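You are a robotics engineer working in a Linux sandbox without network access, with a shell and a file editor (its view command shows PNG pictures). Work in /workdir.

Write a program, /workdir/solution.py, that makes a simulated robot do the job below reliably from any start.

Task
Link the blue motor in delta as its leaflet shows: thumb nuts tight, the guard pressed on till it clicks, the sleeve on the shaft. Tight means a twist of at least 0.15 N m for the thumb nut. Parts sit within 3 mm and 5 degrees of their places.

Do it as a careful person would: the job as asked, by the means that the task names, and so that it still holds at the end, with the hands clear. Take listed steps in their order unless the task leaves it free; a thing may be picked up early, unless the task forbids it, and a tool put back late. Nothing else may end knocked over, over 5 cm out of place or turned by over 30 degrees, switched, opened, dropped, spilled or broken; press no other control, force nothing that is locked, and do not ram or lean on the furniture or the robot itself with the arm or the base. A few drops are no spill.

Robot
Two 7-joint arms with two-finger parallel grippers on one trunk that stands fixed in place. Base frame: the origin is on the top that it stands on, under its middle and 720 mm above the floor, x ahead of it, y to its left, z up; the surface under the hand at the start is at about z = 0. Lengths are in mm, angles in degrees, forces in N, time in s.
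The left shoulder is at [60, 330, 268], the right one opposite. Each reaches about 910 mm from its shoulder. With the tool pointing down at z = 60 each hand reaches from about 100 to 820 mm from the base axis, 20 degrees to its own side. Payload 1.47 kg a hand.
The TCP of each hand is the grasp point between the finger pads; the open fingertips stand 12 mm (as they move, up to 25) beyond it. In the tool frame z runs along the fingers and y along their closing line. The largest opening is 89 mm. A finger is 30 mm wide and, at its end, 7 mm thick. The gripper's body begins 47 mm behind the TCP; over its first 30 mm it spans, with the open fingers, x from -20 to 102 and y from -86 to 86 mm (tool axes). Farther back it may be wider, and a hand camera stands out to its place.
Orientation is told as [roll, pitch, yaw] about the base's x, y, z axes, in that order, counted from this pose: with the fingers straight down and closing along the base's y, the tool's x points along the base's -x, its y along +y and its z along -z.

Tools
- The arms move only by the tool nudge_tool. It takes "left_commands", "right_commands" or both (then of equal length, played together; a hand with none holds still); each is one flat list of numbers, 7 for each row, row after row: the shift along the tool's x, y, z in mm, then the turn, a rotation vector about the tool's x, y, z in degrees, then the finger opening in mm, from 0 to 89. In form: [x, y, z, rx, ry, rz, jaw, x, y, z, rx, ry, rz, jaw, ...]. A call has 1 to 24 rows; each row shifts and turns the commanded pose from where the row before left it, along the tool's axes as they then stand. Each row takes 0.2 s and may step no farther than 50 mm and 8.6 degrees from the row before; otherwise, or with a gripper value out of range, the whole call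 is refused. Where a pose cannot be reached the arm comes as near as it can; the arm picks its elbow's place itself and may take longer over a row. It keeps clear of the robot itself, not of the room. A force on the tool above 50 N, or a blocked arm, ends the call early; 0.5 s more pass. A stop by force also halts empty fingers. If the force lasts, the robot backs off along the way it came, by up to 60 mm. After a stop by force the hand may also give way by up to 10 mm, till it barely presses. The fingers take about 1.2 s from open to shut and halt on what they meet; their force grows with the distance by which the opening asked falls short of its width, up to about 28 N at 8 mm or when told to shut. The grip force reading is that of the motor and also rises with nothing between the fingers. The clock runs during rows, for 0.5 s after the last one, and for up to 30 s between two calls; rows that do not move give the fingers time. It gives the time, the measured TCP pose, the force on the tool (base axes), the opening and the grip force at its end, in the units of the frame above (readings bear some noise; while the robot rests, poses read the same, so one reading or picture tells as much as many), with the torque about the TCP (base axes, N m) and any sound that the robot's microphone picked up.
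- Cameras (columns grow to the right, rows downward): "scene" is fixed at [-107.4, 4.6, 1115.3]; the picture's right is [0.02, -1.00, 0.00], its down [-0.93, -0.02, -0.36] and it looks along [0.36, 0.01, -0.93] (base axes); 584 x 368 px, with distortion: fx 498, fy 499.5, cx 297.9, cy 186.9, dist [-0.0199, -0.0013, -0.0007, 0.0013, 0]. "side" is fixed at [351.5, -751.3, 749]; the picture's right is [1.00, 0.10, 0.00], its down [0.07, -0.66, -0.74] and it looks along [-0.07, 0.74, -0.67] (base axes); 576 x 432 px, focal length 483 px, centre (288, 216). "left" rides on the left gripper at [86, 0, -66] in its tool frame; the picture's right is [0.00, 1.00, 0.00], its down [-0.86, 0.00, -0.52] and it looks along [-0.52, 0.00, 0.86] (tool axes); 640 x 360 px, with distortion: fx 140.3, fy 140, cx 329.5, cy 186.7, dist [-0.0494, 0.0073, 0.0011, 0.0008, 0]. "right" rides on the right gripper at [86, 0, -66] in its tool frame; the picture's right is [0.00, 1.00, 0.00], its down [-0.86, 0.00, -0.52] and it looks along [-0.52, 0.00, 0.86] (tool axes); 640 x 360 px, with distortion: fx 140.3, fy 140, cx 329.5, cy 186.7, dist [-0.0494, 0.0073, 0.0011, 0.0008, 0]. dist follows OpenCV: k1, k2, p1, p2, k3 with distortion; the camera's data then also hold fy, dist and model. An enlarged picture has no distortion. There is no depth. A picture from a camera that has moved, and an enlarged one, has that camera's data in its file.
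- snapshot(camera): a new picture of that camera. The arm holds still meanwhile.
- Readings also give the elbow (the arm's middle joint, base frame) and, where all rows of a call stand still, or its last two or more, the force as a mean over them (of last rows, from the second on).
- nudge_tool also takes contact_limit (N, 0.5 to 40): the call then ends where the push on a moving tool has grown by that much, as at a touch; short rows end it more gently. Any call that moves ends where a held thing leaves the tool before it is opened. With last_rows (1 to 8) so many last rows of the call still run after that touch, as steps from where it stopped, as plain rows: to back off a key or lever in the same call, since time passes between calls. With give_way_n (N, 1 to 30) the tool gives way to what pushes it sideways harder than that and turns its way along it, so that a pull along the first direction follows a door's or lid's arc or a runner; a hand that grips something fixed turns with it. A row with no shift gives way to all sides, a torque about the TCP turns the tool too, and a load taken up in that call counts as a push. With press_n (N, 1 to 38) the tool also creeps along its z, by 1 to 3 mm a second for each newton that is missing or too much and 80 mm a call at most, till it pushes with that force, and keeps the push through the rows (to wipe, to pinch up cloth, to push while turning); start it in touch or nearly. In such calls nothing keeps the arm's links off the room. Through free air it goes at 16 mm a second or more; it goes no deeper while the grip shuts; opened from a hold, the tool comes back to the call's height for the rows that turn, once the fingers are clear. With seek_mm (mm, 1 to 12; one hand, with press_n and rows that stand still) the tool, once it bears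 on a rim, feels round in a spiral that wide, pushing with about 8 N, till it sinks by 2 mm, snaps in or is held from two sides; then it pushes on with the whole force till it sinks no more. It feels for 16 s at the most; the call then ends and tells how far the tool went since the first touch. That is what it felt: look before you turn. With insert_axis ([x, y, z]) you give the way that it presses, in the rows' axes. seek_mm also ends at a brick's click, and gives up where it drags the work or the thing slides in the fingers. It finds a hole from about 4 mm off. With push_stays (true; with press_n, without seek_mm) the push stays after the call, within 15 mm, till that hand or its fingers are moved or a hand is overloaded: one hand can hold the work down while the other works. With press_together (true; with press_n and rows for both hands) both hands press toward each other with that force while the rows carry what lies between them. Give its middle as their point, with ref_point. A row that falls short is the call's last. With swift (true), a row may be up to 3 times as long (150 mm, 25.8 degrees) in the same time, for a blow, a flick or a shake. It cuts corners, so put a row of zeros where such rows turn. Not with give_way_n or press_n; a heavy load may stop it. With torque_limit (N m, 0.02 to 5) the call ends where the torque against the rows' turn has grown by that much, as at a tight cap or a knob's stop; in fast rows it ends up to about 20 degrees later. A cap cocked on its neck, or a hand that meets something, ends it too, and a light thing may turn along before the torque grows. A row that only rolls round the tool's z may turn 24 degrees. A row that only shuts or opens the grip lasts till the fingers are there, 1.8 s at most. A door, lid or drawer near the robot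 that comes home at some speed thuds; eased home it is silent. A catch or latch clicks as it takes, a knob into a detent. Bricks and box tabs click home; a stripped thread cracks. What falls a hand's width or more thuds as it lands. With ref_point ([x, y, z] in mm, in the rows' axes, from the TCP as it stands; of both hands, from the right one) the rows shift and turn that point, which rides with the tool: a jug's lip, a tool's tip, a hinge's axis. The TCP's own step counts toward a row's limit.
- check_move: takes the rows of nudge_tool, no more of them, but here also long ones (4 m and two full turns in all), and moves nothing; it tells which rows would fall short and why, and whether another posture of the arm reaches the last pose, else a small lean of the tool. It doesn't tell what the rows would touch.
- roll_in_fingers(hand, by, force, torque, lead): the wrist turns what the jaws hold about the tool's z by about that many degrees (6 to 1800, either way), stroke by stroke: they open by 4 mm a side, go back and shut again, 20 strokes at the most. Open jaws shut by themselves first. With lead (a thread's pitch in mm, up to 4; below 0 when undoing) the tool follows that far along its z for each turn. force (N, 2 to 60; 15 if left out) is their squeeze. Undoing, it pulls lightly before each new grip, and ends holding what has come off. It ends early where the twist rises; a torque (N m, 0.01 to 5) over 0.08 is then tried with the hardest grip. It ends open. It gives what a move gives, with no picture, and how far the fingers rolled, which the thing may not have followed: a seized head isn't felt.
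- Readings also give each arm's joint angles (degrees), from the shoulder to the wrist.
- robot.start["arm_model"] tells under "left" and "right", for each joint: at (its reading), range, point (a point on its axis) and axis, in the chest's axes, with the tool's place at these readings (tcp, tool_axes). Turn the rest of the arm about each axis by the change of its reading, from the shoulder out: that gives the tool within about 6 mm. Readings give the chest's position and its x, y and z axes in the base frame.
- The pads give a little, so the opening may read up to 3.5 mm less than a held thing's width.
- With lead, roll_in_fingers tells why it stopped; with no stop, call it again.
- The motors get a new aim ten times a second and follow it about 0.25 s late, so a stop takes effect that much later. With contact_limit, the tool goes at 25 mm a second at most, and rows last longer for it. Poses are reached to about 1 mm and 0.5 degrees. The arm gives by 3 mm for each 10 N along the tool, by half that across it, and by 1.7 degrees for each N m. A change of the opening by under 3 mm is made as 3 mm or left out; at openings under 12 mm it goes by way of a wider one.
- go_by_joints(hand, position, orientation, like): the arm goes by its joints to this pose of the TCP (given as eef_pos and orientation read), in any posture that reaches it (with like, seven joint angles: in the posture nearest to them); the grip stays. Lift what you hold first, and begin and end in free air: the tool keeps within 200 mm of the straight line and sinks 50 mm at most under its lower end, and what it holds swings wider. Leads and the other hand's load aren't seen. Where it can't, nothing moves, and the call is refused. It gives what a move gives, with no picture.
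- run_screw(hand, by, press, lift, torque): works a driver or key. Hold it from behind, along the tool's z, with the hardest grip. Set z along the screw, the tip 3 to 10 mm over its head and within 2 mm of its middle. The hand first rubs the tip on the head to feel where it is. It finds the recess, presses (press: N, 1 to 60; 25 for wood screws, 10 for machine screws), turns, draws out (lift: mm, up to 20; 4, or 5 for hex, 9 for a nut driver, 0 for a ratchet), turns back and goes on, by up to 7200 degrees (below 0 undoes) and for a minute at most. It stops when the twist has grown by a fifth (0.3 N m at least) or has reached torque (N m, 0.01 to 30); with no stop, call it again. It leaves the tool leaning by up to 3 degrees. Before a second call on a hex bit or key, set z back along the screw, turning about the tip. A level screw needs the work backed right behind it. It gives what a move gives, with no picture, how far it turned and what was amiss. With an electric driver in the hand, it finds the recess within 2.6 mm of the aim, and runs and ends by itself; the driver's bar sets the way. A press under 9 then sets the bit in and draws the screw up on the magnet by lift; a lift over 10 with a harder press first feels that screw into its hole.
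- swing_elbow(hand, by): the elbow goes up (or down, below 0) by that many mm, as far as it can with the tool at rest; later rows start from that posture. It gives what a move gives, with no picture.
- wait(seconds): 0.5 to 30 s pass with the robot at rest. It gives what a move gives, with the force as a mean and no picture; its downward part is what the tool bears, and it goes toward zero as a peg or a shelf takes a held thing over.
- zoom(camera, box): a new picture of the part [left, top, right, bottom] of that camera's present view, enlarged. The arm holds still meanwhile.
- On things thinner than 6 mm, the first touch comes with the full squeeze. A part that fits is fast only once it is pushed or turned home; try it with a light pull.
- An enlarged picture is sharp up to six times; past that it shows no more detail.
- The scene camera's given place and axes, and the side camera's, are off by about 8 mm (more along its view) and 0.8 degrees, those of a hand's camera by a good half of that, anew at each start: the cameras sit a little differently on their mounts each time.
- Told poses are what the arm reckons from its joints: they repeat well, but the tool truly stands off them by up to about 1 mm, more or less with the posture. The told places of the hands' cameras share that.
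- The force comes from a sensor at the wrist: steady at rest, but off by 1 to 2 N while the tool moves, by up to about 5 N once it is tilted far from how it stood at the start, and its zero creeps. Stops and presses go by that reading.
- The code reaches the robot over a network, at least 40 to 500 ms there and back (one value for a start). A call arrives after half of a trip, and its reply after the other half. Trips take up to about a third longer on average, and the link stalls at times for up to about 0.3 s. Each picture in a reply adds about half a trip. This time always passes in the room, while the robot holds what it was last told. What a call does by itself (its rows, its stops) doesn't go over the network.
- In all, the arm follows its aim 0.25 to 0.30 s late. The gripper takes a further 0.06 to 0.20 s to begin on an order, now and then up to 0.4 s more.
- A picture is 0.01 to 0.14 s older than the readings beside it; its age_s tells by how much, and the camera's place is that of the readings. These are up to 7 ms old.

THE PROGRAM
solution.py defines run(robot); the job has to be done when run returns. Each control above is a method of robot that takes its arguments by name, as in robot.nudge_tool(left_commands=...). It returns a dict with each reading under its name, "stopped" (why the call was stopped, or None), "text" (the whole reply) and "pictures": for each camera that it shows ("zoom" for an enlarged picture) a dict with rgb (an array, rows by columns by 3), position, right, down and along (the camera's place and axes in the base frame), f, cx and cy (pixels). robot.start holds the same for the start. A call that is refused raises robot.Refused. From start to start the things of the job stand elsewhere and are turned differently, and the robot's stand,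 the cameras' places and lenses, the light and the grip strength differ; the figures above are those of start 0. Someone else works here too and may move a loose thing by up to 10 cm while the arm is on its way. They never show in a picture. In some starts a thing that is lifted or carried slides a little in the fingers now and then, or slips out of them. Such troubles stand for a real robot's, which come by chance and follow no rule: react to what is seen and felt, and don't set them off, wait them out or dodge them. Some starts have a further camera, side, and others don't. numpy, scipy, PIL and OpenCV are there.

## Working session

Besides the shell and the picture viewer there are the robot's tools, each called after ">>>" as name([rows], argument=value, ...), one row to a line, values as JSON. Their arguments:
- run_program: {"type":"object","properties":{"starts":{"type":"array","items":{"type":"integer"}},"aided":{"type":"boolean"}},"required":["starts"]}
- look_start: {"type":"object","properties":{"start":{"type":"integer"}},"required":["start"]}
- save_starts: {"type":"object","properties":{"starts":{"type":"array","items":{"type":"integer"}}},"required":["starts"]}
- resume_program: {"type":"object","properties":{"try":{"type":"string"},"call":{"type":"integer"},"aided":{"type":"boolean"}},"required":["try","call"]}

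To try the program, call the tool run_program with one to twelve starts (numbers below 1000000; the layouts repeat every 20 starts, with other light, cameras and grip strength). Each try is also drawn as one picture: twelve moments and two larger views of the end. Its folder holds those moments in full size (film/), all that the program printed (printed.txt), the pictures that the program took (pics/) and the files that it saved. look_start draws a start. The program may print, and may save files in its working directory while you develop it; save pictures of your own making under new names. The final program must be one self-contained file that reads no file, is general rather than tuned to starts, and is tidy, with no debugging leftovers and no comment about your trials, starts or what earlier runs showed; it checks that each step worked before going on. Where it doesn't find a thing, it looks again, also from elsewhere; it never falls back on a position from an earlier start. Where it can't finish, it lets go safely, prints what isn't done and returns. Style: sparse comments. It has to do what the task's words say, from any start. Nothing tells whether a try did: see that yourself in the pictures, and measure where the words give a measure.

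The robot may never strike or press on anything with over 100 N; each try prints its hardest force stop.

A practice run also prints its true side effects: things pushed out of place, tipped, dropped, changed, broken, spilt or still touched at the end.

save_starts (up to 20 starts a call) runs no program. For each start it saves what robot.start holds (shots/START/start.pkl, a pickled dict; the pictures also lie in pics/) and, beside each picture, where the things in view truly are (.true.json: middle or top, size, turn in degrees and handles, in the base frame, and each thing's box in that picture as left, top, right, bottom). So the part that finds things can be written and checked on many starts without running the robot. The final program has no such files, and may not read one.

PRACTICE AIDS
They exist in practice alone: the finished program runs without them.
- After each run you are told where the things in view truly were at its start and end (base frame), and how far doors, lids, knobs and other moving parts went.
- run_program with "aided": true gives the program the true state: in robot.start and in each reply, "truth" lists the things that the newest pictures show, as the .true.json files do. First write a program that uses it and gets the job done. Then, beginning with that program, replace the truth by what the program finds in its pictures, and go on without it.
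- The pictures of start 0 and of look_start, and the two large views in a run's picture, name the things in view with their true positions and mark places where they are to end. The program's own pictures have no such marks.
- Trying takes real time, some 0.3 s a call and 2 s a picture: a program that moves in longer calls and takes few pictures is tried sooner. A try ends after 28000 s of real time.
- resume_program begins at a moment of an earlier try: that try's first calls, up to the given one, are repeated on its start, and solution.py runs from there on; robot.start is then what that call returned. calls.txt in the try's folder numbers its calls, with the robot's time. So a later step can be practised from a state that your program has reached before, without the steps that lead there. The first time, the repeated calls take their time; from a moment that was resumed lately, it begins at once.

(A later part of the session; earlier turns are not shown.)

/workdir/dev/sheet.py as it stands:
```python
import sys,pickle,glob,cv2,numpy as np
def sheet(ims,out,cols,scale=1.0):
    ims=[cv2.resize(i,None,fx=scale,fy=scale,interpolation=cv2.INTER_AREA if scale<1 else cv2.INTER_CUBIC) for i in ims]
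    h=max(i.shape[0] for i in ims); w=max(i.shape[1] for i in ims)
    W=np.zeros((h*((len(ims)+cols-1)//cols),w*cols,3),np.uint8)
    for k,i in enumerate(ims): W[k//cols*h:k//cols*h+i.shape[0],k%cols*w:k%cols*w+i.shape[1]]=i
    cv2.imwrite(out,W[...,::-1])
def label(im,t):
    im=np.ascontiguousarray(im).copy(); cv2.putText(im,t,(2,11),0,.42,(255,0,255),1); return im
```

```bash
cd /workdir; cat src/g_job.py src/harness.py src/t_quick.py dev/build.sh
```

```text
# ---------------------------------------------------------------- the job

STEPS = [(f'link {number + 1}', 'link', shift(0, y, 0)) for number, y in enumerate((-40, 0, 40))] \
    + [(f'thumb nut {number + 1}', 'nut', shift(x, y, 1.6)) for number, (x, y) in enumerate(STUDS)] \
    + [('guard', 'guard', shift(z=-5.8)), ('shaft sleeve', 'sleeve', SHAFT_TIP @ shift(z=-28.3))]
# How far from its seat a part is lined up, and how far from it it goes by a push alone.
OFFER = {'link': 19, 'nut': 17, 'guard': 42, 'sleeve': 38}
PUSHED = {'link': 0, 'nut': 5.4, 'guard': 0, 'sleeve': 0}
# How far short of that a part may stop and count as started.
SLACK = {'link': 2.6, 'nut': 2.6, 'sleeve': 19}
STROKE = 144
TIGHT = 0.25


class Job(Bench):
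    def __init__(self, robot):
        super().__init__(robot)
        self.steps = list(STEPS)

    def work(self):
        self.get_ready()
        self.search(collections.Counter(kind for _, kind, _ in STEPS), LOOKOUTS[2:6])
        while self.steps:
            name, kind, seat = self.steps[0]
            if not any(self.attempt(kind, seat) for _ in range(14)):
                raise Unfinished(f'the {name} could not be fitted')
            self.assembly += [solid.moved(seat) for solid in MODELS[kind]]
            self.steps.pop(0)
            self.wanted = {kind for _, kind, _ in self.steps}

    def attempt(self, kind, seat):
        """One go at fetching such a part and fitting it, or at laying it out better."""
        if not self.search({kind: 1}, LOOKOUTS):
            raise Unfinished(f'no further {kind} was found')
        parts = sorted((part for part in self.parts if part.kind == kind and part.failures < 4),
                       key=lambda part: (part.failures, part.tilt > 5))
        parts = [part for part in parts if part.centre[2] > 150] or parts
        if kind == 'guard' and parts[0].centre[2] < 150:
            self.look_at_plate(self.nearest_arms(parts[0].centre))
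        arm = self.fetch(parts, seat)
        if arm is None:
            return False
        for tries in range(3):
            tool = self.line_up(arm, seat)
            if tool is None:
                break
            if self.insert(arm, tool, seat, tries):
                return self.finish_part(arm, seat)
        if arm.opening < 9:
            self.look_for_dropped(arm)
        else:
            self.put_down(arm, seat)
        return False

    def fetch(self, parts, seat):
        """Takes up the handiest of the parts; returns the arm that holds it, or None."""
        seen_by = seen_from = None
        for rounds in range(4):
            grasp = self.approach(parts, seat)
            if grasp is None:
                for part in parts:
                    part.failures += 1
                return None
            if seen_by is grasp.arm and (gap(seen_from, grasp.hover) < 15 or rounds == 3):
                return grasp.arm if self.pick(grasp) else None
            if not self.recheck(grasp.arm, grasp.part):
                return None
            seen_by, seen_from, parts = grasp.arm, grasp.hover, [grasp.part]
        return None

    def approach(self, parts, seat):
        """Brings a hand over the best grasp that its arm can reach and leave again."""
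        refused = []
        for _, grasp in itertools.islice(grasps(self.arms, parts, self.motor @ seat, self.room), 400):
            if any(other.arm is grasp.arm and other.part is grasp.part
                   and norm(rotvec(inv(other.tool) @ grasp.tool)) < 11 for other in refused):
                continue
            grasp.arm.jaw = grasp.hold.opening
            out = shift(z=max(0, 225 - grasp.hover[2, 3])) @ grasp.hover
            if self.go(grasp.arm, grasp.hover, [grasp.tool, grasp.hover, out]):
                return grasp
            refused.append(grasp)
            if len(refused) > 20:
                break
        return None

    def pick(self, grasp):
        arm, part = grasp.arm, grasp.part
        near = frame(14 * unit((grasp.hover - grasp.tool)[:3, 3])) @ grasp.tool
        if arm.touch(near, step=10) and (arm.touch(grasp.tool) or gap(arm.pose, grasp.tool) < 2):
            arm.ease()
            taken = Grasp(arm, part, grasp.hold, arm.pose)
            arm.grip(0)
            if arm.holds(grasp.hold.width):
                self.parts.remove(part)
                arm.grasp = taken
                arm.leave(shift(z=5) @ arm.aim, grasp.hover)
                if self.sight_held(arm):
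                    return True
                self.look_for_dropped(arm)
                return False
            arm.grip(grasp.hold.opening)
        arm.leave(grasp.hover)
        part.failures += 1
        return False

    def look_for_dropped(self, arm):
        arm.grasp, arm.jaw = None, 60
        place = arm.pose[:3, 3] * (1, 1, 0) + 20 * Z
        arm.leave(shift(z=max(20, 230 - arm.aim[2, 3])) @ arm.aim)
        self.notice(arm.zoom(place, 400), place, 220)
        if norm((place - self.motor[:3, 3])[:2]) < 200 and 'guard' in self.wanted:
            self.look_over_plate(arm)

    def look_over_plate(self, arm):
        arm = self.look_at_plate([arm] + self.arms)
        top = apply(self.motor, (0, 0, 12))
        self.notice(arm.zoom(top, 200), top, 75)

    def put_down(self, arm, seat):
        """Lays the held part on a free spot, turned so that it is easier to fit from there."""
        grasp, room = arm.grasp, self.room()
        ways = releases(grasp)[:2] or [(0, frame(-grasp.part.pose[:3, 3] * (1, 1, 0)) @ grasp.tool)]
        options = []
        for spot, (cost, low), yaw in itertools.product(self.free_spots(arm), ways,
                                                        range(0, 360, 45)):
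            over = middle(grasp.kind, low @ grasp.held) * (1, 1, 0)
            tool = frame(spot) @ turn(Z, yaw) @ frame(-over) @ low
            way = [shift(z=1) @ tool, frame(60 * unit(Z - tool[:3, 2])) @ tool]
            cost += room.strain(arm, tool) + room.passage(way, grasp.hold.opening)
            if cost < np.inf:
                options.append((cost, tool, way[1], Part(grasp.kind, resting(
                    grasp.kind, tool @ grasp.held, spot[2]))))
        options = sorted(options, key=lambda option: option[0])[:12]
        options.sort(key=lambda option: option[0] + next(
            grasps(self.arms, [option[3]], self.motor @ seat, self.room), [20])[0])
        for _, tool, hover, part in options:
            if self.go(arm, hover, [tool]):
                arm.touch(shift(z=10) @ tool, step=10)
                arm.touch(shift(z=-0.5) @ tool, 4, 2)
                arm.ease()
                arm.grip(grasp.hold.opening)
                arm.grasp = None
                arm.leave(hover)
                self.parts.append(part)
                return
            if arm.opening < 9:
                return self.look_for_dropped(arm)
        raise Unfinished(f'there is no place to put the {grasp.kind} down')

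    def free_spots(self, arm):
        """A few roomy places within easy reach, on the board or the bench beside it."""
        points = lattice(range(160, 561, 25), range(-480, 481, 25), [25])
        spare = Room(self.fixtures() + self.loose()).clearance(points, 120)
        reach = norm((points - arm.shoulder)[:, :2], axis=1)
        worth = np.minimum(spare, 100 + spare / 6) - np.maximum(0, np.abs(reach - 420) - 100) / 2 \
            - norm(points - arm.pose[:3, 3], axis=1) / 25
        found = []
        for point in points[np.argsort(-worth)]:
            floors = self.floors(point)
            if len(floors) == 1 and all(norm((point - other)[:2]) > 120 for other in found):
                found.append(np.array([*point[:2], floors[0]]))
                if len(found) == 3:
                    break
        return found

    def line_up(self, arm, seat):
        """Holds the part before its seat, by sight; returns the tool pose that seats it."""
        kind, tool = arm.grasp.kind, None
        for _ in range(4):
            before, place = tool, self.motor @ seat
            for _, tool in seatings(arm.grasp, place @ shift(z=PUSHED[kind]), self.room()):
                offer = frame((OFFER[kind] - PUSHED[kind]) * place[:3, 2]) @ tool
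                if self.go(arm, offer, [tool]):
                    break
                if arm.opening < 9:
                    return None
            else:
                return None
            if before is not None and gap(before, tool) < 2:
                return tool
            if not self.sight_held(arm):
                return None
            if kind == 'sleeve':
                self.sight_shaft(arm)
            elif kind != 'guard':
                self.sight_motor(arm)
        return None

    def sight_shaft(self, arm):
        tip = self.motor @ SHAFT_TIP
        view = arm.zoom(tip[:3, 3], 90)
        pose, share = track(SHAFT, tip, view, 4, (3, 0, 0, 0, 0, 0),
                            scene=[(SLEEVE, arm.pose @ arm.grasp.held)])
        if share > 0.5 and gap(pose, tip) < 5:
            self.motor = frame((pose - tip)[:3, 3]) @ self.motor

    def insert(self, arm, tool, seat, tries):
        """Pushes the lined-up part home, feeling for the way in if it catches."""
        kind, out, offer = arm.grasp.kind, (self.motor @ seat)[:3, 2], arm.aim

        def short():
            return (arm.pose - tool)[:3, 3] @ out

        arm.touch(frame(-2 * out) @ tool, 5, 2.5)
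        if kind == 'guard':
            home = short() < 9 and self.snap_on(arm, -out, tries)
        else:
            if short() > SLACK[kind] and arm.opening > 9:
                arm.press(-out, 8, seek_mm=4)
            aside = norm((arm.pose - tool)[:3, 3] - short() * out)
            home = -3.5 < short() < SLACK[kind] and aside < 5
        if home and arm.opening > 9:
            return True
        arm.leave(frame(max(0, (offer - arm.pose)[:3, 3] @ out) * out) @ arm.pose, offer)
        return False

    def snap_on(self, arm, way, tries):
        for seek in ({}, {'seek_mm': 3})[bool(tries):]:
            arm.press(way, 38, 3, **seek)
            if any(sound in arm.heard for sound in ('snap', 'click')):
                return True
        return False

    def finish_part(self, arm, seat):
        """Lets go of the seated part, tightens it if it is a nut, and checks how it sits."""
        grasp, place = arm.grasp, self.motor @ seat
        centred = norm(grasp.held[:2, 3]) < 2 and angle(grasp.held[:3, 2], -Z) < 3
        turned = self.stroke(arm, 0) if grasp.kind == 'nut' and centred else 0
        arm.ease()
        arm.grip(round(grasp.hold.width + 6.5))
        arm.grasp, done = None, True
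        if grasp.kind == 'sleeve':
            return self.push_home(arm, seat)
        if grasp.kind == 'nut':
            axis = (place[:3, 3] + (arm.pose @ grasp.held)[:3, 3]) / 2
            done = self.tighten(arm, np.array([*axis[:2], place[2, 3] + 40]), turned)
        arm.leave(shift(z=25) @ arm.aim)
        arm.jaw = 45
        arm.move(shift(z=25) @ arm.aim)
        scene = [(self.assembly, self.motor)] * (grasp.kind != 'guard')
        view = arm.zoom(middle(grasp.kind, place), 210 if grasp.kind == 'guard' else 90)
        pose, share = track(grasp.part.model, place, view, 6, scene=scene)
        astray = gap(pose, place) > 3.5 or angle(pose[:3, 2], place[:3, 2]) > 8
        if share > 0.7 and (astray or not done):
            self.parts.append(Part(grasp.kind, pose))
            return False
        if not done:
            self.look_over_plate(arm)
        return done

    def lay_on(self, arm, point, way, back):
        """Sets the shut fingertips against what lies near the point; returns their tool pose there."""
        arm.jaw = 0
        for lean in (15, 5, 25):
            tool = pusher(point, way, lean)
            if self.travel(arm, frame(-back * way) @ tool, [tool], (170, 225, TRAVEL_Z)):
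                if not arm.touch(frame(25 * way) @ tool, 3.5):
                    return tool
                break
        raise Unfinished('the motor could not be held')

    def push_home(self, arm, seat):
        """Pushes on the sleeve's end while the other hand backs the motor, which would slide."""
        helper, way = self.arms[0], self.motor[:3, 1]
        arm.leave(shift(z=50) @ arm.aim)
        rear = self.lay_on(helper, apply(self.motor, MOTOR_REAR), -way, 25)
        end = self.lay_on(arm, apply(self.motor @ seat, (0, 0, 32.7)), way, 36)
        for _ in range(3):
            arm.press(way, 38, 3)
            yielded = (helper.pose - rear)[:3, 3] @ way
            short = (end - arm.pose)[:3, 3] @ way + yielded
            if short < 2:
                break
        for hand, back in ((arm, -way), (helper, way)):
            hand.leave(frame(20 * back) @ hand.pose)
        self.motor = frame(yielded * way) @ self.motor
        place = self.motor @ seat
        arm.jaw = 60
        arm.move(shift(z=45) @ arm.aim, frame(30 * way + 45 * Z) @ arm.aim)
        pose, share = track(SLEEVE, place, arm.zoom(middle('sleeve', place), 90), 8)
        if share < 0.5:
            self.look_for_dropped(arm)
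        elif short > 3:
            raise Unfinished('the sleeve does not go home')
        return share > 0.5

    def stroke(self, arm, turned):
        """Turns the gripped nut as far as the wrist goes or till it bites; returns how far."""
        before, degrees = arm.wound, max(24, arm.wound + STROKE)
        sink = degrees / 360 + (0.8 if turned < 400 else 0)
        arm.roll(degrees, 24 if turned < 1650 else 12, sink, torque_limit=0.15)
        return before - arm.wound

    def tighten(self, arm, station, turned):
        """Screws the nut under that point down, regripping, till the twist is high enough."""
        def upright(rise=0):
            return pointing_down(station + rise * Z, bearing(arm.aim))

        if angle(arm.aim[:3, 2], -Z) > 5 or gap(arm.aim, upright()) > 6:
            arm.leave(frame(35 * unit(Z - arm.aim[:3, 2])) @ arm.aim)
            if not (self.go(arm, upright(30)) and arm.touch(upright())):
                return False
        for _ in range(16):
            arm.move(upright())
            arm.roll(arm.wound - STROKE)
            arm.move(upright())
            idle = arm.twist
            arm.grip(0)
            if not arm.holds(20.5):
                break
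            turned += self.stroke(arm, turned)
            station[:2] += 0.7 * (arm.pose[:2, 3] - station[:2])
            peak = abs(arm.twist - idle)
            for _ in range(8 if arm.stopped or peak > 0.08 else 0):
                if peak > TIGHT or arm.wound < -STROKE - 18:
                    break
                arm.roll(6)
                peak = max(peak, abs(arm.twist - idle))
            arm.grip(27)
            if peak > TIGHT or peak > 0.2 and turned > 2300:
                return True
        arm.grip(27)
        return False

    def stand_clear(self):
        for arm in self.arms:
            if arm.grasp and arm.opening > 9:
                self.put_down(arm, np.eye(4))
        for arm in sorted(self.arms, key=lambda arm: arm.parked):
            if not arm.parked:
                self.park(arm)


def run(robot):
    job = Job(robot)
    for task in (job.work, job.stand_clear):
        try:
            task()
        except (Unfinished, robot.Refused) as reason:
            print(f'Stopped: {reason}')
    if job.steps:
        print('Not done: ' + ', '.join(name for name, _, _ in job.steps))
    else:
        print('Done: the motor is linked in delta, with guard and sleeve on.')


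# ======================= development harness =======================
import pickle, time, traceback, zlib
LOGF = open('log.txt', 'w')
np.set_printoptions(precision=2, suppress=True, linewidth=200)
T0 = time.time()
def say(*a): print(*a, file=LOGF, flush=True)
SHOTS = []; POSTURES = []
class Spy:
    def __init__(s, r): s._r = r; s.start = r.start; s.Refused = r.Refused; s.n = 0; s.truth = r.start.get('truth'); s.t = r.start.get('time_s'); s.last = r.start
    def __getattr__(s, name):
        f = getattr(s._r, name)
        def call(**k):
            try: out = f(**k)
            except s._r.Refused as e:
                say('REFUSED', name, str(e)[:200]); raise
            s.n += 1; s.truth = out.get('truth', s.truth); s.t = out.get('time_s', s.t)
            if name == 'check_move':
                if any('fall short' in q and out[q] for q in out): say(f'  #{s.n} check', out['text'][:260].replace('\n', ' | '))
            elif name in ('zoom', 'snapshot'): s.pic = out
            else:
                s.last = out
                h = 'left' if 'left_commands' in k or k.get('hand') == 'left' else 'right'
                opts = {a: b for a, b in k.items() if not a.endswith('commands') and a != 'insert_axis'}
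                extra = {q: (v[:110] if isinstance(v, str) else v) for q, v in out.items() if v is not None and not q.startswith(('left', 'right', 'chest', 'time_s', 'truth', 'pictures', 'text', 'stopped in'))}
                say(f'  #{s.n} t={s.t} {h[0]} n={len(k.get(h+"_commands", []))//7}', out[h+'_eef_pos'], out[h+'_orientation'], 'F', out[h+'_force'], 'Tz', out[h+'_ft_torque'][2], 'o', out[h+'_opening'], 'q', ' '.join(f'{v:.0f}' for v in out[h+'_joint angles']), 'ez', round(out[h+'_elbow'][2]), opts or '', extra or '')
                POSTURES.append((s.n, s.t, h, out['left_joint angles'], out['right_joint angles']))
            return out
        return call
_zoom = Arm.zoom
TAG = []
JOB = []
def _spy_zoom(self, point, span):
    v = _zoom(self, point, span); p = dict(self.robot.pic['pictures']['zoom'])
    p['jpg'] = cv2.imencode('.jpg', np.asarray(p.pop('rgb'))[..., ::-1], [cv2.IMWRITE_JPEG_QUALITY, 97, cv2.IMWRITE_JPEG_SAMPLING_FACTOR, cv2.IMWRITE_JPEG_SAMPLING_FACTOR_444])[1]
    SHOTS.append(dict(n=self.robot.n, arm=self.name, pic=p, tool=v.tool, mount=self.mount, white=self.white, jaw=self.opening, point=np.array(point), span=span, truth=self.robot.truth, tag=TAG[-1] if TAG else '', motor=JOB[0].motor, done=len(STEPS) - len(JOB[0].steps), held=(self.grasp.kind, self.grasp.held) if self.grasp else None, fits=[]))
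    v.shot = SHOTS[-1]
    return v
Arm.zoom = _spy_zoom
def dump(): pickle.dump(SHOTS, open('shots.pkl', 'wb')); pickle.dump(POSTURES, open('postures.pkl', 'wb'))
def P(p): return f'{p[:3,3].round(1)} z{p[:3,2].round(2)} x{heading(p[:3,0]):.1f}'
def spy(cls, name, before=None, after=None):
    f = getattr(cls, name)
    def g(self, *a, **k):
        TAG.append(name)
        if before: say(name, before(self, *a, **k))
        try: r = f(self, *a, **k)
        finally: TAG.pop()
        if after: say(name, '->', after(self, r, *a, **k))
        return r
    setattr(cls, name, g)
LAST = [0]
_track = track
def track(model, pose, view, *a, **k):
    r = _track(model, pose, view, *a, **k); LAST[0] = round(float(r[1]), 2)
    if hasattr(view, 'shot'): view.shot['fits'].append((next((n for n, m in [*MODELS.items(), ('shaft', SHAFT)] if m is model), 'assembly'), *r))
    return r
def _examined(s, r, kind, view, point, guess=None):
    view.shot['fits'].append((kind, *r))
    return f'#{view.shot["n"]} {kind} {middle(kind, r[0]).round(1)} tilt {angle(r[0][:3,2], Z):.0f} x{heading(r[0][:3,0]):.0f} merit {r[1]:.2f}'
spy(Bench, 'calibrate', None, lambda s, r, arm, place: f'{r} {arm.name} {P(s.motor)} mount {(arm.mount-MOUNT)[:3,3]} white {arm.white}')
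spy(Bench, 'find_leaflet', None, lambda s, r: f'{P(s.leaflet[1])} {s.leaflet[0] is STAND}')
spy(Bench, 'look_from', lambda s, l, arms=None: l, lambda s, r, *a: ' '.join(f'{p.kind}{p.centre.round().astype(int).tolist()}' for p in s.parts))
spy(Bench, 'examine', None, _examined)
spy(Bench, 'notice')
spy(Job, 'lay_on', None, lambda s, r, arm, p, way, back: f'touch at {(arm.pose-r)[:3,3]@way:.1f}')
spy(Job, 'push_home', None, lambda s, r, arm, seat: f'{r or "WARN"} {P(s.motor)}')
spy(Bench, 'recheck', None, lambda s, r, *a: r or 'WARN gone')
spy(Bench, 'sight_motor', None, lambda s, r, arm: f'#{s.robot.n} {r or "WARN"} {P(s.motor)} {LAST[0]}')
spy(Bench, 'sight_held', lambda s, arm: P(arm.grasp.held), lambda s, r, arm: f'#{s.robot.n} {r or "WARN lost"} {P(arm.grasp.held)} {LAST[0]}')
spy(Job, 'sight_shaft', None, lambda s, r, arm: f'#{s.robot.n} {P(s.motor)} {LAST[0]}')
spy(Job, 'attempt', lambda s, kind, seat: f'======== {s.steps[0][0]} t={s.robot.t} real={time.time()-T0:.0f} cpu={time.process_time():.0f}', lambda s, r, *a: r)
spy(Job, 'pick', lambda s, g: f'{g.arm.name} {g.kind} hold {HOLDS[g.kind].index(g.hold)} {P(g.tool)}', lambda s, r, g: r or 'WARN')
spy(Job, 'put_down', lambda s, *a: '', lambda s, r, *a: P(s.parts[-1].pose))
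spy(Job, 'look_for_dropped', lambda s, *a: 'WARN')
spy(Job, 'line_up', None, lambda s, r, *a: r is not None and P(r))
spy(Job, 'insert', None, lambda s, r, arm, tool, seat, tries: f'{r or "WARN"} off {(arm.pose-tool)[:3,3]} load {arm.force-arm.rest}')
spy(Job, 'finish_part', None, lambda s, r, arm, seat: f'{r or "WARN"} ' + ' '.join(f'{P(inv(s.motor @ seat) @ f[1])} {f[2]:.2f}' for f in SHOTS[-1]['fits'][-1:]))
spy(Job, 'tighten', None, lambda s, r, *a: r or 'WARN')
_init = Job.__init__
def _spy_init(self, robot): JOB[:] = [self]; _init(self, robot)
Job.__init__ = _spy_init
_run = run
def run(robot):
    try: _run(Spy(robot))
    except Exception: say(traceback.format_exc()); raise
    finally:
        say(f'END real={time.time()-T0:.0f} cpu={time.process_time():.0f}'); dump()
def _no_tighten(self, arm, station, turned): return True
def _no_stroke(self, arm, turned): return 0
Job.tighten = _no_tighten; Job.stroke = _no_stroke
del STEPS[9]
for _k in range(3, 9): STEPS[_k] = (*STEPS[_k][:2], shift(z=5.4) @ STEPS[_k][2])
PUSHED['nut'] = 0; OFFER['nut'] -= 5.4
#!/bin/bash
# build.sh [test file]: joins the parts; with a test file the harness is added
cd /workdir
cat src/[a-g]_*.py > /tmp/joined.py
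if [ -n "$1" ]; then cat /tmp/joined.py src/harness.py src/$1 > solution.py; else cp /tmp/joined.py solution.py; fi
cp /tmp/joined.py dev/sol.py
python3 -m py_compile solution.py
```

```bash
cd /workdir; for k in 4 14; do echo "=== $k"; grep -v '^  #' runs/018_start$k/log.txt | cut -c1-260 | awk 'NR<=14 || /=====|WARN|look_from ->|find_leaflet|put_down|END/' | head -70; done
```

```text
=== 4
calibrate -> True left [253.3  10.7 155.5] z[0. 0. 1.] x-2.5 mount [-1.17  2.17  4.02] white [0.98 1.01 1.01]
look_from (0, 320)
find_leaflet -> [413.5  -8.    0.1] z[-0.  0.  1.] x-7.3 True
examine -> #26 nut [137.8  37.3  21. ] tilt 0 x1 merit 0.89
examine -> #26 guard [144.9  58.2  28.1] tilt 0 x28 merit 0.16
examine -> #27 nut [460.1 202.5  10.3] tilt 90 x-18 merit 0.32
examine -> #27 guard [434.6 222.3  28.1] tilt 0 x-3 merit 0.16
examine -> #28 nut [123.7 116.6  14.9] tilt 123 x44 merit 0.32
examine -> #28 guard [129.9 126.7  28.1] tilt 0 x124 merit 0.05
examine -> #29 link [196.2 290.4  14.9] tilt 0 x-3 merit 0.90
examine -> #30 link [114.4  98.7  13.3] tilt 31 x-110 merit 0.82
examine -> #31 nut [312.8 252.8  21. ] tilt 0 x-3 merit 0.27
examine -> #31 guard [310.1 257.8  37.5] tilt 0 x20 merit 0.94
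examine -> #32 nut [135.9 365.1  20.7] tilt 67 x-179 merit 0.26
look_from -> nut[138, 37, 21] link[196, 290, 15] link[114, 99, 13] guard[310, 258, 37]
find_leaflet -> [412.7  -7.6   0.2] z[-0.  0.  1.] x-7.3 True
look_from -> nut[138, 37, 21] link[196, 290, 15] link[114, 99, 13] guard[310, 258, 37] nut[372, -368, 21] nut[116, -156, 12] nut[199, -160, 21] nut[404, -181, 12] nut[277, -181, 21] link[143, -39, 15] sleeve[196, -262, 20] nut[232, -64, 20] nut[269, -61, 20]
attempt ======== link 1 t=88.6 real=193 cpu=34
attempt ======== link 2 t=169.1 real=265 cpu=38
attempt ======== link 3 t=242.9 real=337 cpu=41
put_down 
put_down -> [360.  470.   -0.1] z[ 0. -0.  1.] x-178.9
attempt ======== link 3 t=309.2 real=409 cpu=47
attempt ======== thumb nut 1 t=346.7 real=454 cpu=49
attempt ======== thumb nut 2 t=387.2 real=495 cpu=51
attempt ======== thumb nut 3 t=429.7 real=540 cpu=55
attempt ======== thumb nut 4 t=462.8 real=578 cpu=58
attempt ======== thumb nut 5 t=494.9 real=617 cpu=62
attempt ======== thumb nut 6 t=527.7 real=659 cpu=67
attempt ======== thumb nut 6 t=527.7 real=662 cpu=69
attempt ======== thumb nut 6 t=527.7 real=666 cpu=70
attempt ======== thumb nut 6 t=527.7 real=671 cpu=72
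attempt ======== thumb nut 6 t=527.7 real=673 cpu=74
look_from -> guard[310, 258, 37] nut[404, -181, 12] sleeve[196, -262, 20] nut[232, -64, 20] nut[269, -61, 20]
look_from -> guard[310, 258, 37] nut[404, -181, 12] sleeve[196, -262, 20] nut[232, -64, 20] nut[269, -61, 20] nut[197, -44, 20] nut[290, -63, 20]
attempt ======== thumb nut 6 t=574.8 real=755 cpu=92
attempt ======== thumb nut 6 t=574.8 real=756 cpu=93
attempt ======== thumb nut 6 t=574.8 real=758 cpu=94
attempt ======== thumb nut 6 t=574.8 real=759 cpu=95
look_from -> guard[310, 258, 37] nut[404, -181, 12] sleeve[196, -262, 20] nut[232, -64, 20] nut[269, -61, 20] nut[197, -44, 20] nut[290, -63, 20]
look_from -> guard[310, 258, 37] nut[404, -181, 12] sleeve[196, -262, 20] nut[232, -64, 20] nut[269, -61, 20] nut[197, -44, 20] nut[290, -63, 20]
look_from -> guard[310, 258, 37] nut[404, -181, 12] sleeve[196, -262, 20] nut[232, -64, 20] nut[269, -61, 20] nut[197, -44, 20] nut[290, -63, 20] sleeve[181, -257, 21]
look_from -> guard[310, 258, 37] nut[404, -181, 12] sleeve[196, -262, 20] nut[232, -64, 20] nut[269, -61, 20] nut[197, -44, 20] nut[290, -63, 20] sleeve[181, -257, 21]
look_from -> guard[310, 258, 37] nut[404, -181, 12] sleeve[196, -262, 20] nut[232, -64, 20] nut[269, -61, 20] nut[197, -44, 20] nut[290, -63, 20] sleeve[181, -257, 21]
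look_from -> guard[310, 258, 37] nut[404, -181, 12] sleeve[196, -262, 20] nut[232, -64, 20] nut[269, -61, 20] nut[197, -44, 20] nut[290, -63, 20] sleeve[181, -257, 21]
look_from -> guard[310, 258, 37] nut[404, -181, 12] sleeve[196, -262, 20] nut[232, -64, 20] nut[269, -61, 20] nut[197, -44, 20] nut[290, -63, 20] sleeve[181, -257, 21]
look_from -> guard[310, 258, 37] nut[404, -181, 12] sleeve[196, -262, 20] nut[232, -64, 20] nut[269, -61, 20] nut[197, -44, 20] nut[290, -63, 20] sleeve[181, -257, 21]
look_from -> guard[310, 258, 37] nut[404, -181, 12] sleeve[196, -262, 20] nut[232, -64, 20] nut[269, -61, 20] nut[197, -44, 20] nut[290, -63, 20] sleeve[181, -257, 21]
look_from -> guard[310, 258, 37] nut[404, -181, 12] sleeve[196, -262, 20] nut[232, -64, 20] nut[269, -61, 20] nut[197, -44, 20] nut[290, -63, 20] sleeve[181, -257, 21]
look_from -> guard[310, 258, 37] nut[404, -181, 12] sleeve[196, -262, 20] nut[232, -64, 20] nut[269, -61, 20] nut[197, -44, 20] nut[290, -63, 20] sleeve[181, -257, 21]
look_from -> guard[310, 258, 37] nut[404, -181, 12] sleeve[196, -262, 20] nut[232, -64, 20] nut[269, -61, 20] nut[197, -44, 20] nut[290, -63, 20] sleeve[181, -257, 21] nut[308, -45, 24]
attempt ======== thumb nut 6 t=780.8 real=980 cpu=148
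attempt ======== thumb nut 6 t=780.8 real=980 cpu=149
attempt ======== thumb nut 6 t=780.8 real=980 cpu=149
attempt ======== thumb nut 6 t=780.8 real=980 cpu=149
look_from -> guard[310, 258, 37] nut[404, -181, 12] sleeve[196, -262, 20] nut[232, -64, 20] nut[269, -61, 20] nut[197, -44, 20] nut[290, -63, 20] sleeve[181, -257, 21] nut[308, -45, 24]
look_from -> guard[310, 258, 37] nut[404, -181, 12] sleeve[196, -262, 20] nut[232, -64, 20] nut[269, -61, 20] nut[197, -44, 20] nut[290, -63, 20] sleeve[181, -257, 21] nut[308, -45, 24]
look_from -> guard[310, 258, 37] nut[404, -181, 12] sleeve[196, -262, 20] nut[232, -64, 20] nut[269, -61, 20] nut[197, -44, 20] nut[290, -63, 20] sleeve[181, -257, 21] nut[308, -45, 24]
look_from -> guard[310, 258, 37] nut[404, -181, 12] sleeve[196, -262, 20] nut[232, -64, 20] nut[269, -61, 20] nut[197, -44, 20] nut[290, -63, 20] sleeve[181, -257, 21] nut[308, -45, 24]
look_from -> guard[310, 258, 37] nut[404, -181, 12] sleeve[196, -262, 20] nut[232, -64, 20] nut[269, -61, 20] nut[197, -44, 20] nut[290, -63, 20] sleeve[181, -257, 21] nut[308, -45, 24]
look_from -> guard[310, 258, 37] nut[404, -181, 12] sleeve[196, -262, 20] nut[232, -64, 20] nut[269, -61, 20] nut[197, -44, 20] nut[290, -63, 20] sleeve[181, -257, 21] nut[308, -45, 24]
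look_from -> guard[310, 258, 37] nut[404, -181, 12] sleeve[196, -262, 20] nut[232, -64, 20] nut[269, -61, 20] nut[197, -44, 20] nut[290, -63, 20] sleeve[181, -257, 21] nut[308, -45, 24]
look_from -> guard[310, 258, 37] nut[404, -181, 12] sleeve[196, -262, 20] nut[232, -64, 20] nut[269, -61, 20] nut[197, -44, 20] nut[290, -63, 20] sleeve[181, -257, 21] nut[308, -45, 24] nut[251, -82, 25]
attempt ======== thumb nut 6 t=907.7 real=1123 cpu=180
END real=1129 cpu=181
=== 14
calibrate -> True left [ 353.3 -190.4  154.8] z[0. 0. 1.] x-0.9 mount [2.34 0.26 3.82] white [0.97 0.98 1.04]
look_from (0, 320)
find_leaflet -> [ 510.3 -353.6   -0.6] z[-0.  0.  1.] x-6.2 True
examine -> #26 nut [ 509.5 -156.2    9.7] tilt 90 x-70 merit 0.77
examine -> #26 guard [487.1 -99.1  36.8] tilt 0 x150 merit 0.13
examine -> #27 nut [543.3 -27.7   9.7] tilt 90 x-138 merit 0.34
examine -> #27 guard [523.9  -3.5  27.4] tilt 0 x-1 merit 0.17
examine -> #28 nut [449.4 122.9  20.3] tilt 0 x1 merit 0.31
examine -> #28 guard [438.9 120.1  36.8] tilt 0 x47 merit 0.91
examine -> #29 nut [317.8 156.5   9.7] tilt 90 x96 merit 0.30
examine -> #29 guard [329.  164.5  27.4] tilt 0 x18 merit 0.07
examine -> #30 nut [322.3 185.5  20.3] tilt 180 x-2 merit 0.28
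examine -> #30 guard [324.8 170.   36.8] tilt 0 x9 merit 0.07
examine -> #31 link [305.  109.4  14.3] tilt 0 x157 merit 0.88
look_from -> nut[509, -156, 10] guard[439, 120, 37] link[305, 109, 14] link[319, 173, 13] link[360, -44, 14] nut[343, -91, 19]
find_leaflet -> [ 512.4 -234.5    0.5] z[-0.  0.  1.] x-3.8 True
look_from -> nut[509, -156, 10] guard[439, 120, 37] link[305, 109, 14] link[319, 173, 13] link[360, -44, 14] nut[343, -91, 19] nut[257, -276, 21] nut[460, -492, 21] nut[258, -353, 21] nut[331, -570, 21] nut[334, -426, 21] nut[335, -268, 20] sleeve[297, -464, 2
attempt ======== link 1 t=102.5 real=198 cpu=31
attempt ======== link 2 t=157.0 real=249 cpu=33
attempt ======== link 3 t=198.7 real=300 cpu=36
put_down 
put_down -> [185.  -55.    0.6] z[ 0. -0.  1.] x0.4
attempt ======== link 3 t=233.2 real=334 cpu=39
attempt ======== thumb nut 1 t=270.0 real=377 cpu=41
attempt ======== thumb nut 2 t=322.4 real=462 cpu=43
attempt ======== thumb nut 3 t=358.0 real=501 cpu=47
attempt ======== thumb nut 4 t=412.5 real=582 cpu=50
attempt ======== thumb nut 5 t=446.1 real=627 cpu=53
attempt ======== thumb nut 6 t=489.5 real=684 cpu=59
attempt ======== thumb nut 6 t=489.5 real=691 cpu=61
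attempt ======== thumb nut 6 t=489.5 real=698 cpu=63
attempt ======== thumb nut 6 t=489.5 real=703 cpu=65
attempt ======== thumb nut 6 t=489.5 real=707 cpu=68
look_from -> nut[509, -156, 10] guard[439, 120, 37] nut[343, -91, 19] nut[335, -268, 20] sleeve[297, -464, 21] nut[395, -275, 21]
look_from -> nut[509, -156, 10] guard[439, 120, 37] nut[343, -91, 19] nut[335, -268, 20] sleeve[297, -464, 21] nut[395, -275, 21]
look_from -> nut[509, -156, 10] guard[439, 120, 37] nut[343, -91, 19] nut[335, -268, 20] sleeve[297, -464, 21] nut[395, -275, 21]
look_from -> nut[509, -156, 10] guard[439, 120, 37] nut[343, -91, 19] nut[335, -268, 20] sleeve[297, -464, 21] nut[395, -275, 21]
look_from -> nut[509, -156, 10] guard[439, 120, 37] nut[343, -91, 19] nut[335, -268, 20] sleeve[297, -464, 21] nut[395, -275, 21]
look_from -> nut[509, -156, 10] guard[439, 120, 37] nut[343, -91, 19] nut[335, -268, 20] sleeve[297, -464, 21] nut[395, -275, 21]
look_from -> nut[509, -156, 10] guard[439, 120, 37] nut[343, -91, 19] nut[335, -268, 20] sleeve[297, -464, 21] nut[395, -275, 21]
look_from -> nut[509, -156, 10] guard[439, 120, 37] nut[343, -91, 19] nut[335, -268, 20] sleeve[297, -464, 21] nut[395, -275, 21] nut[376, -265, 20]
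attempt ======== thumb nut 6 t=624.3 real=854 cpu=99
attempt ======== thumb nut 6 t=624.3 real=854 cpu=99
attempt ======== thumb nut 6 t=624.3 real=855 cpu=100
attempt ======== thumb nut 6 t=624.3 real=855 cpu=100
look_from -> nut[509, -156, 10] guard[439, 120, 37] nut[343, -91, 19] nut[335, -268, 20] sleeve[297, -464, 21] nut[395, -275, 21] nut[376, -265, 20]
look_from -> nut[509, -156, 10] guard[439, 120, 37] nut[343, -91, 19] nut[335, -268, 20] sleeve[297, -464, 21] nut[395, -275, 21] nut[376, -265, 20]
look_from -> nut[509, -156, 10] guard[439, 120, 37] nut[343, -91, 19] nut[335, -268, 20] sleeve[297, -464, 21] nut[395, -275, 21] nut[376, -265, 20]
look_from -> nut[509, -156, 10] guard[439, 120, 37] nut[343, -91, 19] nut[335, -268, 20] sleeve[297, -464, 21] nut[395, -275, 21] nut[376, -265, 20]
look_from -> nut[509, -156, 10] guard[439, 120, 37] nut[343, -91, 19] nut[335, -268, 20] sleeve[297, -464, 21] nut[395, -275, 21] nut[376, -265, 20]
look_from -> nut[509, -156, 10] guard[439, 120, 37] nut[343, -91, 19] nut[335, -268, 20] sleeve[297, -464, 21] nut[395, -275, 21] nut[376, -265, 20]
look_from -> nut[509, -156, 10] guard[439, 120, 37] nut[343, -91, 19] nut[335, -268, 20] sleeve[297, -464, 21] nut[395, -275, 21] nut[376, -265, 20]
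look_from -> nut[509, -156, 10] guard[439, 120, 37] nut[343, -91, 19] nut[335, -268, 20] sleeve[297, -464, 21] nut[395, -275, 21] nut[376, -265, 20]
look_from -> nut[509, -156, 10] guard[439, 120, 37] nut[343, -91, 19] nut[335, -268, 20] sleeve[297, -464, 21] nut[395, -275, 21] nut[376, -265, 20] nut[87, 469, 12] nut[129, 485, 11] nut[266, 472, 11]
recheck -> WARN gone
attempt ======== thumb nut 6 t=853.7 real=1096 cpu=158
recheck -> WARN gone
attempt ======== thumb nut 6 t=873.6 real=1124 cpu=166
recheck -> WARN gone
attempt ======== thumb nut 6 t=900.0 real=1154 cpu=176
recheck -> WARN gone
attempt ======== thumb nut 6 t=922.2 real=1171 cpu=181
recheck -> WARN gone
attempt ======== thumb nut 6 t=943.6 real=1202 cpu=190
look_from -> nut[509, -156, 10] guard[439, 120, 37] nut[343, -91, 19] nut[335, -268, 20] sleeve[297, -464, 21] nut[395, -275, 21] nut[376, -265, 20] nut[366, -87, 20]
END real=1235 cpu=201
```

```bash
cd /workdir; cat dev/show.py dev/viz.py; ls runs/018_start4; grep -n 'examine\|notice' runs/018_start4/log.txt | sed -n 12,60p | cut -c1-200
```

```text
"""show.py run n1 n2 ... : the zooms of those calls with their fits"""
from viz import *
d='/workdir/runs/'+sys.argv[1]
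raw='raw' in sys.argv
want=[int(x) for x in sys.argv[2:] if x.isdigit()]
S=pickle.load(open(d+'/shots.pkl','rb')); ims=[]
for s in S:
    if s['n'] not in want: continue
    s['pic']['rgb']=cv2.imdecode(s['pic']['jpg'],1)[...,::-1].copy()
    a=FakeArm(s['arm']); a.mount=s['mount']; a.white=s['white']; a.opening=s['jaw']; s['view']=View(s['pic'],a,s['tool'])
    if s['fits'] and not raw:
        k,pose,sc=max(s['fits'],key=lambda f:f[2])
        model=MODELS.get(k) or (SHAFT if k=='shaft' else list(PLATE)+[x.moved(st[2]) for st in STEPS[:s['done']] for x in MODELS[st[1]]])
        ims.append(draw(s,model,pose,z=1,text=f"#{s['n']} {s['tag']} {k} {sc:.2f}"))
    else: ims.append(draw(s,None,None,z=1,text=f"#{s['n']} {s['tag']}"))
H=max(i.shape[0] for i in ims); W=max(i.shape[1] for i in ims); cols=2 if len(ims)<=6 else 3
out=np.zeros((H*((len(ims)+cols-1)//cols),W*cols,3),np.uint8)
for k,i in enumerate(ims): out[k//cols*H:k//cols*H+i.shape[0],k%cols*W:k%cols*W+i.shape[1]]=i
cv2.imwrite('/workdir/pics/show.png',out[...,::-1])
import sys,pickle,glob; sys.path.insert(0,'/workdir/dev')
from sheet import *
import sol; from sol import *
np.set_printoptions(precision=2,suppress=True,linewidth=200)
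class FakeArm:
    def __init__(s,name): s.name=name; s.mount=MOUNT; s.white=np.ones(3,np.float32); s.opening=89
def load(d):
    S=pickle.load(open(d+'/shots.pkl','rb')); arms={n:FakeArm(n) for n in('left','right')}
    for s in S:
        if 'jpg' in s['pic']:
            s['pic']['rgb']=cv2.imdecode(s['pic']['jpg'],1)[...,::-1].copy()
            a=FakeArm(s['arm']); a.mount=s['mount']; a.white=s['white']
        else: a=arms[s['arm']]
        a.opening=s['jaw']; s['view']=View(s['pic'],a,s['tool'])
    return S,arms
def draw(s,model,pose,half=None,z=2,scene=(),text='',gamma=.75):
    v=s['view']; im=(255*(s['pic']['rgb']/255.)**gamma).astype(np.uint8)
    im=cv2.resize(im,None,fx=z,fy=z,interpolation=cv2.INTER_CUBIC)
    if pose is not None:
        P,uv,n,m,t=match(model,pose,v,blockers_of(v,scene),3.)
        for q,mm,tt in zip(v.project(apply(pose,P)),m,t):
            cv2.circle(im,tuple(int(round(x*16)) for x in (q+.5)*z-.5),12,(0,255,0) if tt>.5 and abs(mm)<1.3 else (255,0,0),-1,cv2.LINE_AA,4)
    if half:
        c=v.project(apply(pose,np.concatenate([x.points for x in model]).mean(0))) if pose is not None else v.project(s['point'])
        im=cv2.getRectSubPix(im,(2*half*z,2*half*z),tuple(float(int(x*z))+.5 for x in c))
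    return label(im,text)
def calib(S,arms,verbose=False):
    plates={}
    for n,a in arms.items():
        T=frame(S[0]['point']); sights=[]
        for s in S:
            if s['tag']!='cal' or s['arm']!=n: continue
            P,su=track(sol.PLATE,T,s['view'],30)
            if su>.6: sights.append((s['view'],P)); T=frame(P[:3,3])
            else: print('miss',su)
        a.mount,plates[n],e=adjust_mount(sights,a.mount)
        if verbose: print(n,(a.mount-MOUNT)[:3,3],rotvec(inv(MOUNT)@a.mount),plates[n][:3,3],rotvec(plates[n])[2].round(2),round(e,3),[round(float(support(sol.PLATE,plates[n],v)),2) for v,_ in sights],end=' ')
        cols=np.concatenate([v.sample(v.project(apply(plates[n],[[(x,y,0) for x in(-8,0,8) for y in range(-50,51,5)]])))[0] for v,_ in sights])
        a.cream=np.median(cols,0)
        if verbose: print(a.cream)
    return plates
KIND={'thumb nut':'nut','blue strap link':'link','clear guard':'guard','shaft sleeve':'sleeve'}
def datasets():
    for d,(pl,m) in pickle.load(open('/workdir/dev/cal.pkl','rb')).items():
        S,arms=load(d)
        for n,a in arms.items():
            a.mount=m[n][0]; w=m[n][1]/(1,.9,.76); a.white=(w/w.mean()).astype(np.float32)
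        yield d,S,arms,pl
def old(run,arms):
    S=[]
    for k,e in enumerate(pickle.load(open(f'/workdir/runs/{run}_start0/log.pkl','rb'))):
        cam,p,st=e[:3]
        if cam not in arms: continue
        tool=frame(st[cam+'_eef_pos'],Rotation.from_euler('xyz',st[cam+'_orientation'],degrees=True).as_matrix()@np.diag([-1,1,-1]))
        arms[cam].opening=st[cam+'_opening']
        S.append(dict(n=k,arm=cam,pic=p,tool=tool,jaw=st[cam+'_opening'],view=View(p,arms[cam],tool),tag=e[3] if len(e)>3 else 'cal',point=np.array([353,60,155.4]),truth=e[4] if len(e)>4 else None))
    return S
def start0():
    arms={n:FakeArm(n) for n in('left','right')}
    pl=calib(old('006',arms),arms)
    for a in arms.values(): w=a.cream/(1,.9,.76); a.white=(w/w.mean()).astype(np.float32)
    return arms,pl
calls.txt
film
film.png
log.txt
pics
postures.pkl
printed.txt
shots.pkl
solution.py
27:examine -> #32 guard [137.9 359.9  28.1] tilt 0 x97 merit 0.05
28:examine -> #33 nut [129.3 302.8  11.3] tilt 67 x178 merit 0.22
29:examine -> #33 guard [130.5 307.3  28.1] tilt 0 x119 merit 0.04
30:examine -> #34 nut [533.1 212.1  10.3] tilt 90 x-20 merit 0.17
31:examine -> #34 guard [502.6 231.6  28.1] tilt 0 x69 merit 0.25
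32:examine -> #35 nut [265.7 384.7  10.3] tilt 90 x-90 merit 0.08
33:examine -> #35 guard [265.8 378.2  28.1] tilt 0 x21 merit 0.05
34:examine -> #36 nut [507.8 210.3  10.3] tilt 90 x-37 merit 0.28
35:examine -> #36 guard [487.4 228.   28.1] tilt 0 x130 merit 0.09
36:examine -> #37 nut [347.7 368.7  10.3] tilt 83 x89 merit 0.17
37:examine -> #37 guard [345.8 374.   37.5] tilt 0 x159 merit 0.05
38:examine -> #38 nut [323.9 380.8  19.7] tilt 90 x91 merit 0.14
39:examine -> #38 guard [336.  375.7  28.1] tilt 0 x177 merit 0.19
40:examine -> #39 nut [214.8 375.1  10.3] tilt 82 x100 merit 0.15
41:examine -> #39 guard [220.  379.9  37.5] tilt 0 x146 merit 0.03
56:examine -> #63 nut [147.8  28.7  21.1] tilt 0 x4 merit 0.92
57:examine -> #63 guard [152.6   2.1  28.2] tilt 0 x53 merit 0.14
58:examine -> #64 nut [ 372.  -368.1   21.1] tilt 0 x3 merit 0.91
59:examine -> #64 guard [ 357.2 -365.2   37.6] tilt 0 x-4 merit 0.13
60:examine -> #65 nut [ 116.1 -155.9   11.7] tilt 0 x-2 merit 0.91
61:examine -> #65 guard [ 132.8 -180.4   37.6] tilt 0 x141 merit 0.09
62:examine -> #66 nut [ 198.5 -159.8   21.1] tilt 0 x-9 merit 0.94
63:examine -> #66 guard [ 200.3 -175.5   37.6] tilt 0 x119 merit 0.07
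64:examine -> #67 nut [ 403.7 -181.3   11.7] tilt 0 x-1 merit 0.92
65:examine -> #67 guard [ 388.3 -197.5   37.6] tilt 0 x150 merit 0.11
66:examine -> #68 nut [ 276.7 -180.7   21.1] tilt 0 x-3 merit 0.88
67:examine -> #68 guard [ 275.9 -190.5   37.6] tilt 0 x129 merit 0.06
68:examine -> #69 link [143.  -38.7  15. ] tilt 0 x35 merit 0.92
69:examine -> #70 sleeve [ 195.6 -262.    20.5] tilt 90 x82 merit 0.78
70:examine -> #70 nut [ 203.9 -268.2   19.8] tilt 90 x-99 merit 0.26
71:examine -> #71 nut [ 202.4 -268.    19.8] tilt 90 x0 merit 0.29
72:examine -> #71 guard [ 204.1 -273.1   37.6] tilt 0 x3 merit 0.04
73:examine -> #72 nut [ 131.9 -354.7   20.4] tilt 70 x-180 merit 0.29
74:examine -> #72 guard [ 131.1 -350.3   28.2] tilt 0 x2 merit 0.10
75:examine -> #73 nut [232.1 -63.8  19.8] tilt 90 x134 merit 0.66
76:examine -> #73 guard [235.2 -95.   37.6] tilt 0 x-2 merit 0.13
77:examine -> #74 nut [ 131.6 -300.9   20.4] tilt 70 x-179 merit 0.27
78:examine -> #74 guard [ 134.5 -301.3   28.2] tilt 0 x0 merit 0.09
79:examine -> #75 nut [268.6 -61.5  19.8] tilt 90 x174 merit 0.71
80:examine -> #75 guard [265.9 -92.9  37.6] tilt 0 x-3 merit 0.10
81:examine -> #76 nut [ 116.5 -336.6   10.4] tilt 90 x151 merit 0.20
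82:examine -> #76 guard [ 133.4 -333.8   28.2] tilt 0 x170 merit 0.08
89:examine -> #82 link [143.6 -39.5  15. ] tilt 0 x35 merit 0.95
138:examine -> #127 link [194.7 283.4  14.9] tilt 0 x-2 merit 0.94
180:examine -> #165 link [121.2  90.7  13.1] tilt 29 x-110 merit 0.89
226:examine -> #206 link [360.2 470.6   5.3] tilt 0 x-4 merit 0.95
257:examine -> #232 nut [148.3  26.6  20. ] tilt 0 x0 merit 0.94
290:examine -> #261 nut [ 372.5 -368.6   21.2] tilt 0 x-3 merit 0.95
322:examine -> #288 nut [ 199.  -160.2   20.5] tilt 0 x1 merit 0.95
```

```bash
cd /workdir/dev; python3 show.py 018_start4 62 73 75 67 70 23 24 25; ls ../runs/018_start4/pics | head -3
```

```text
000_left.json
000_left.png
000_right.json
```

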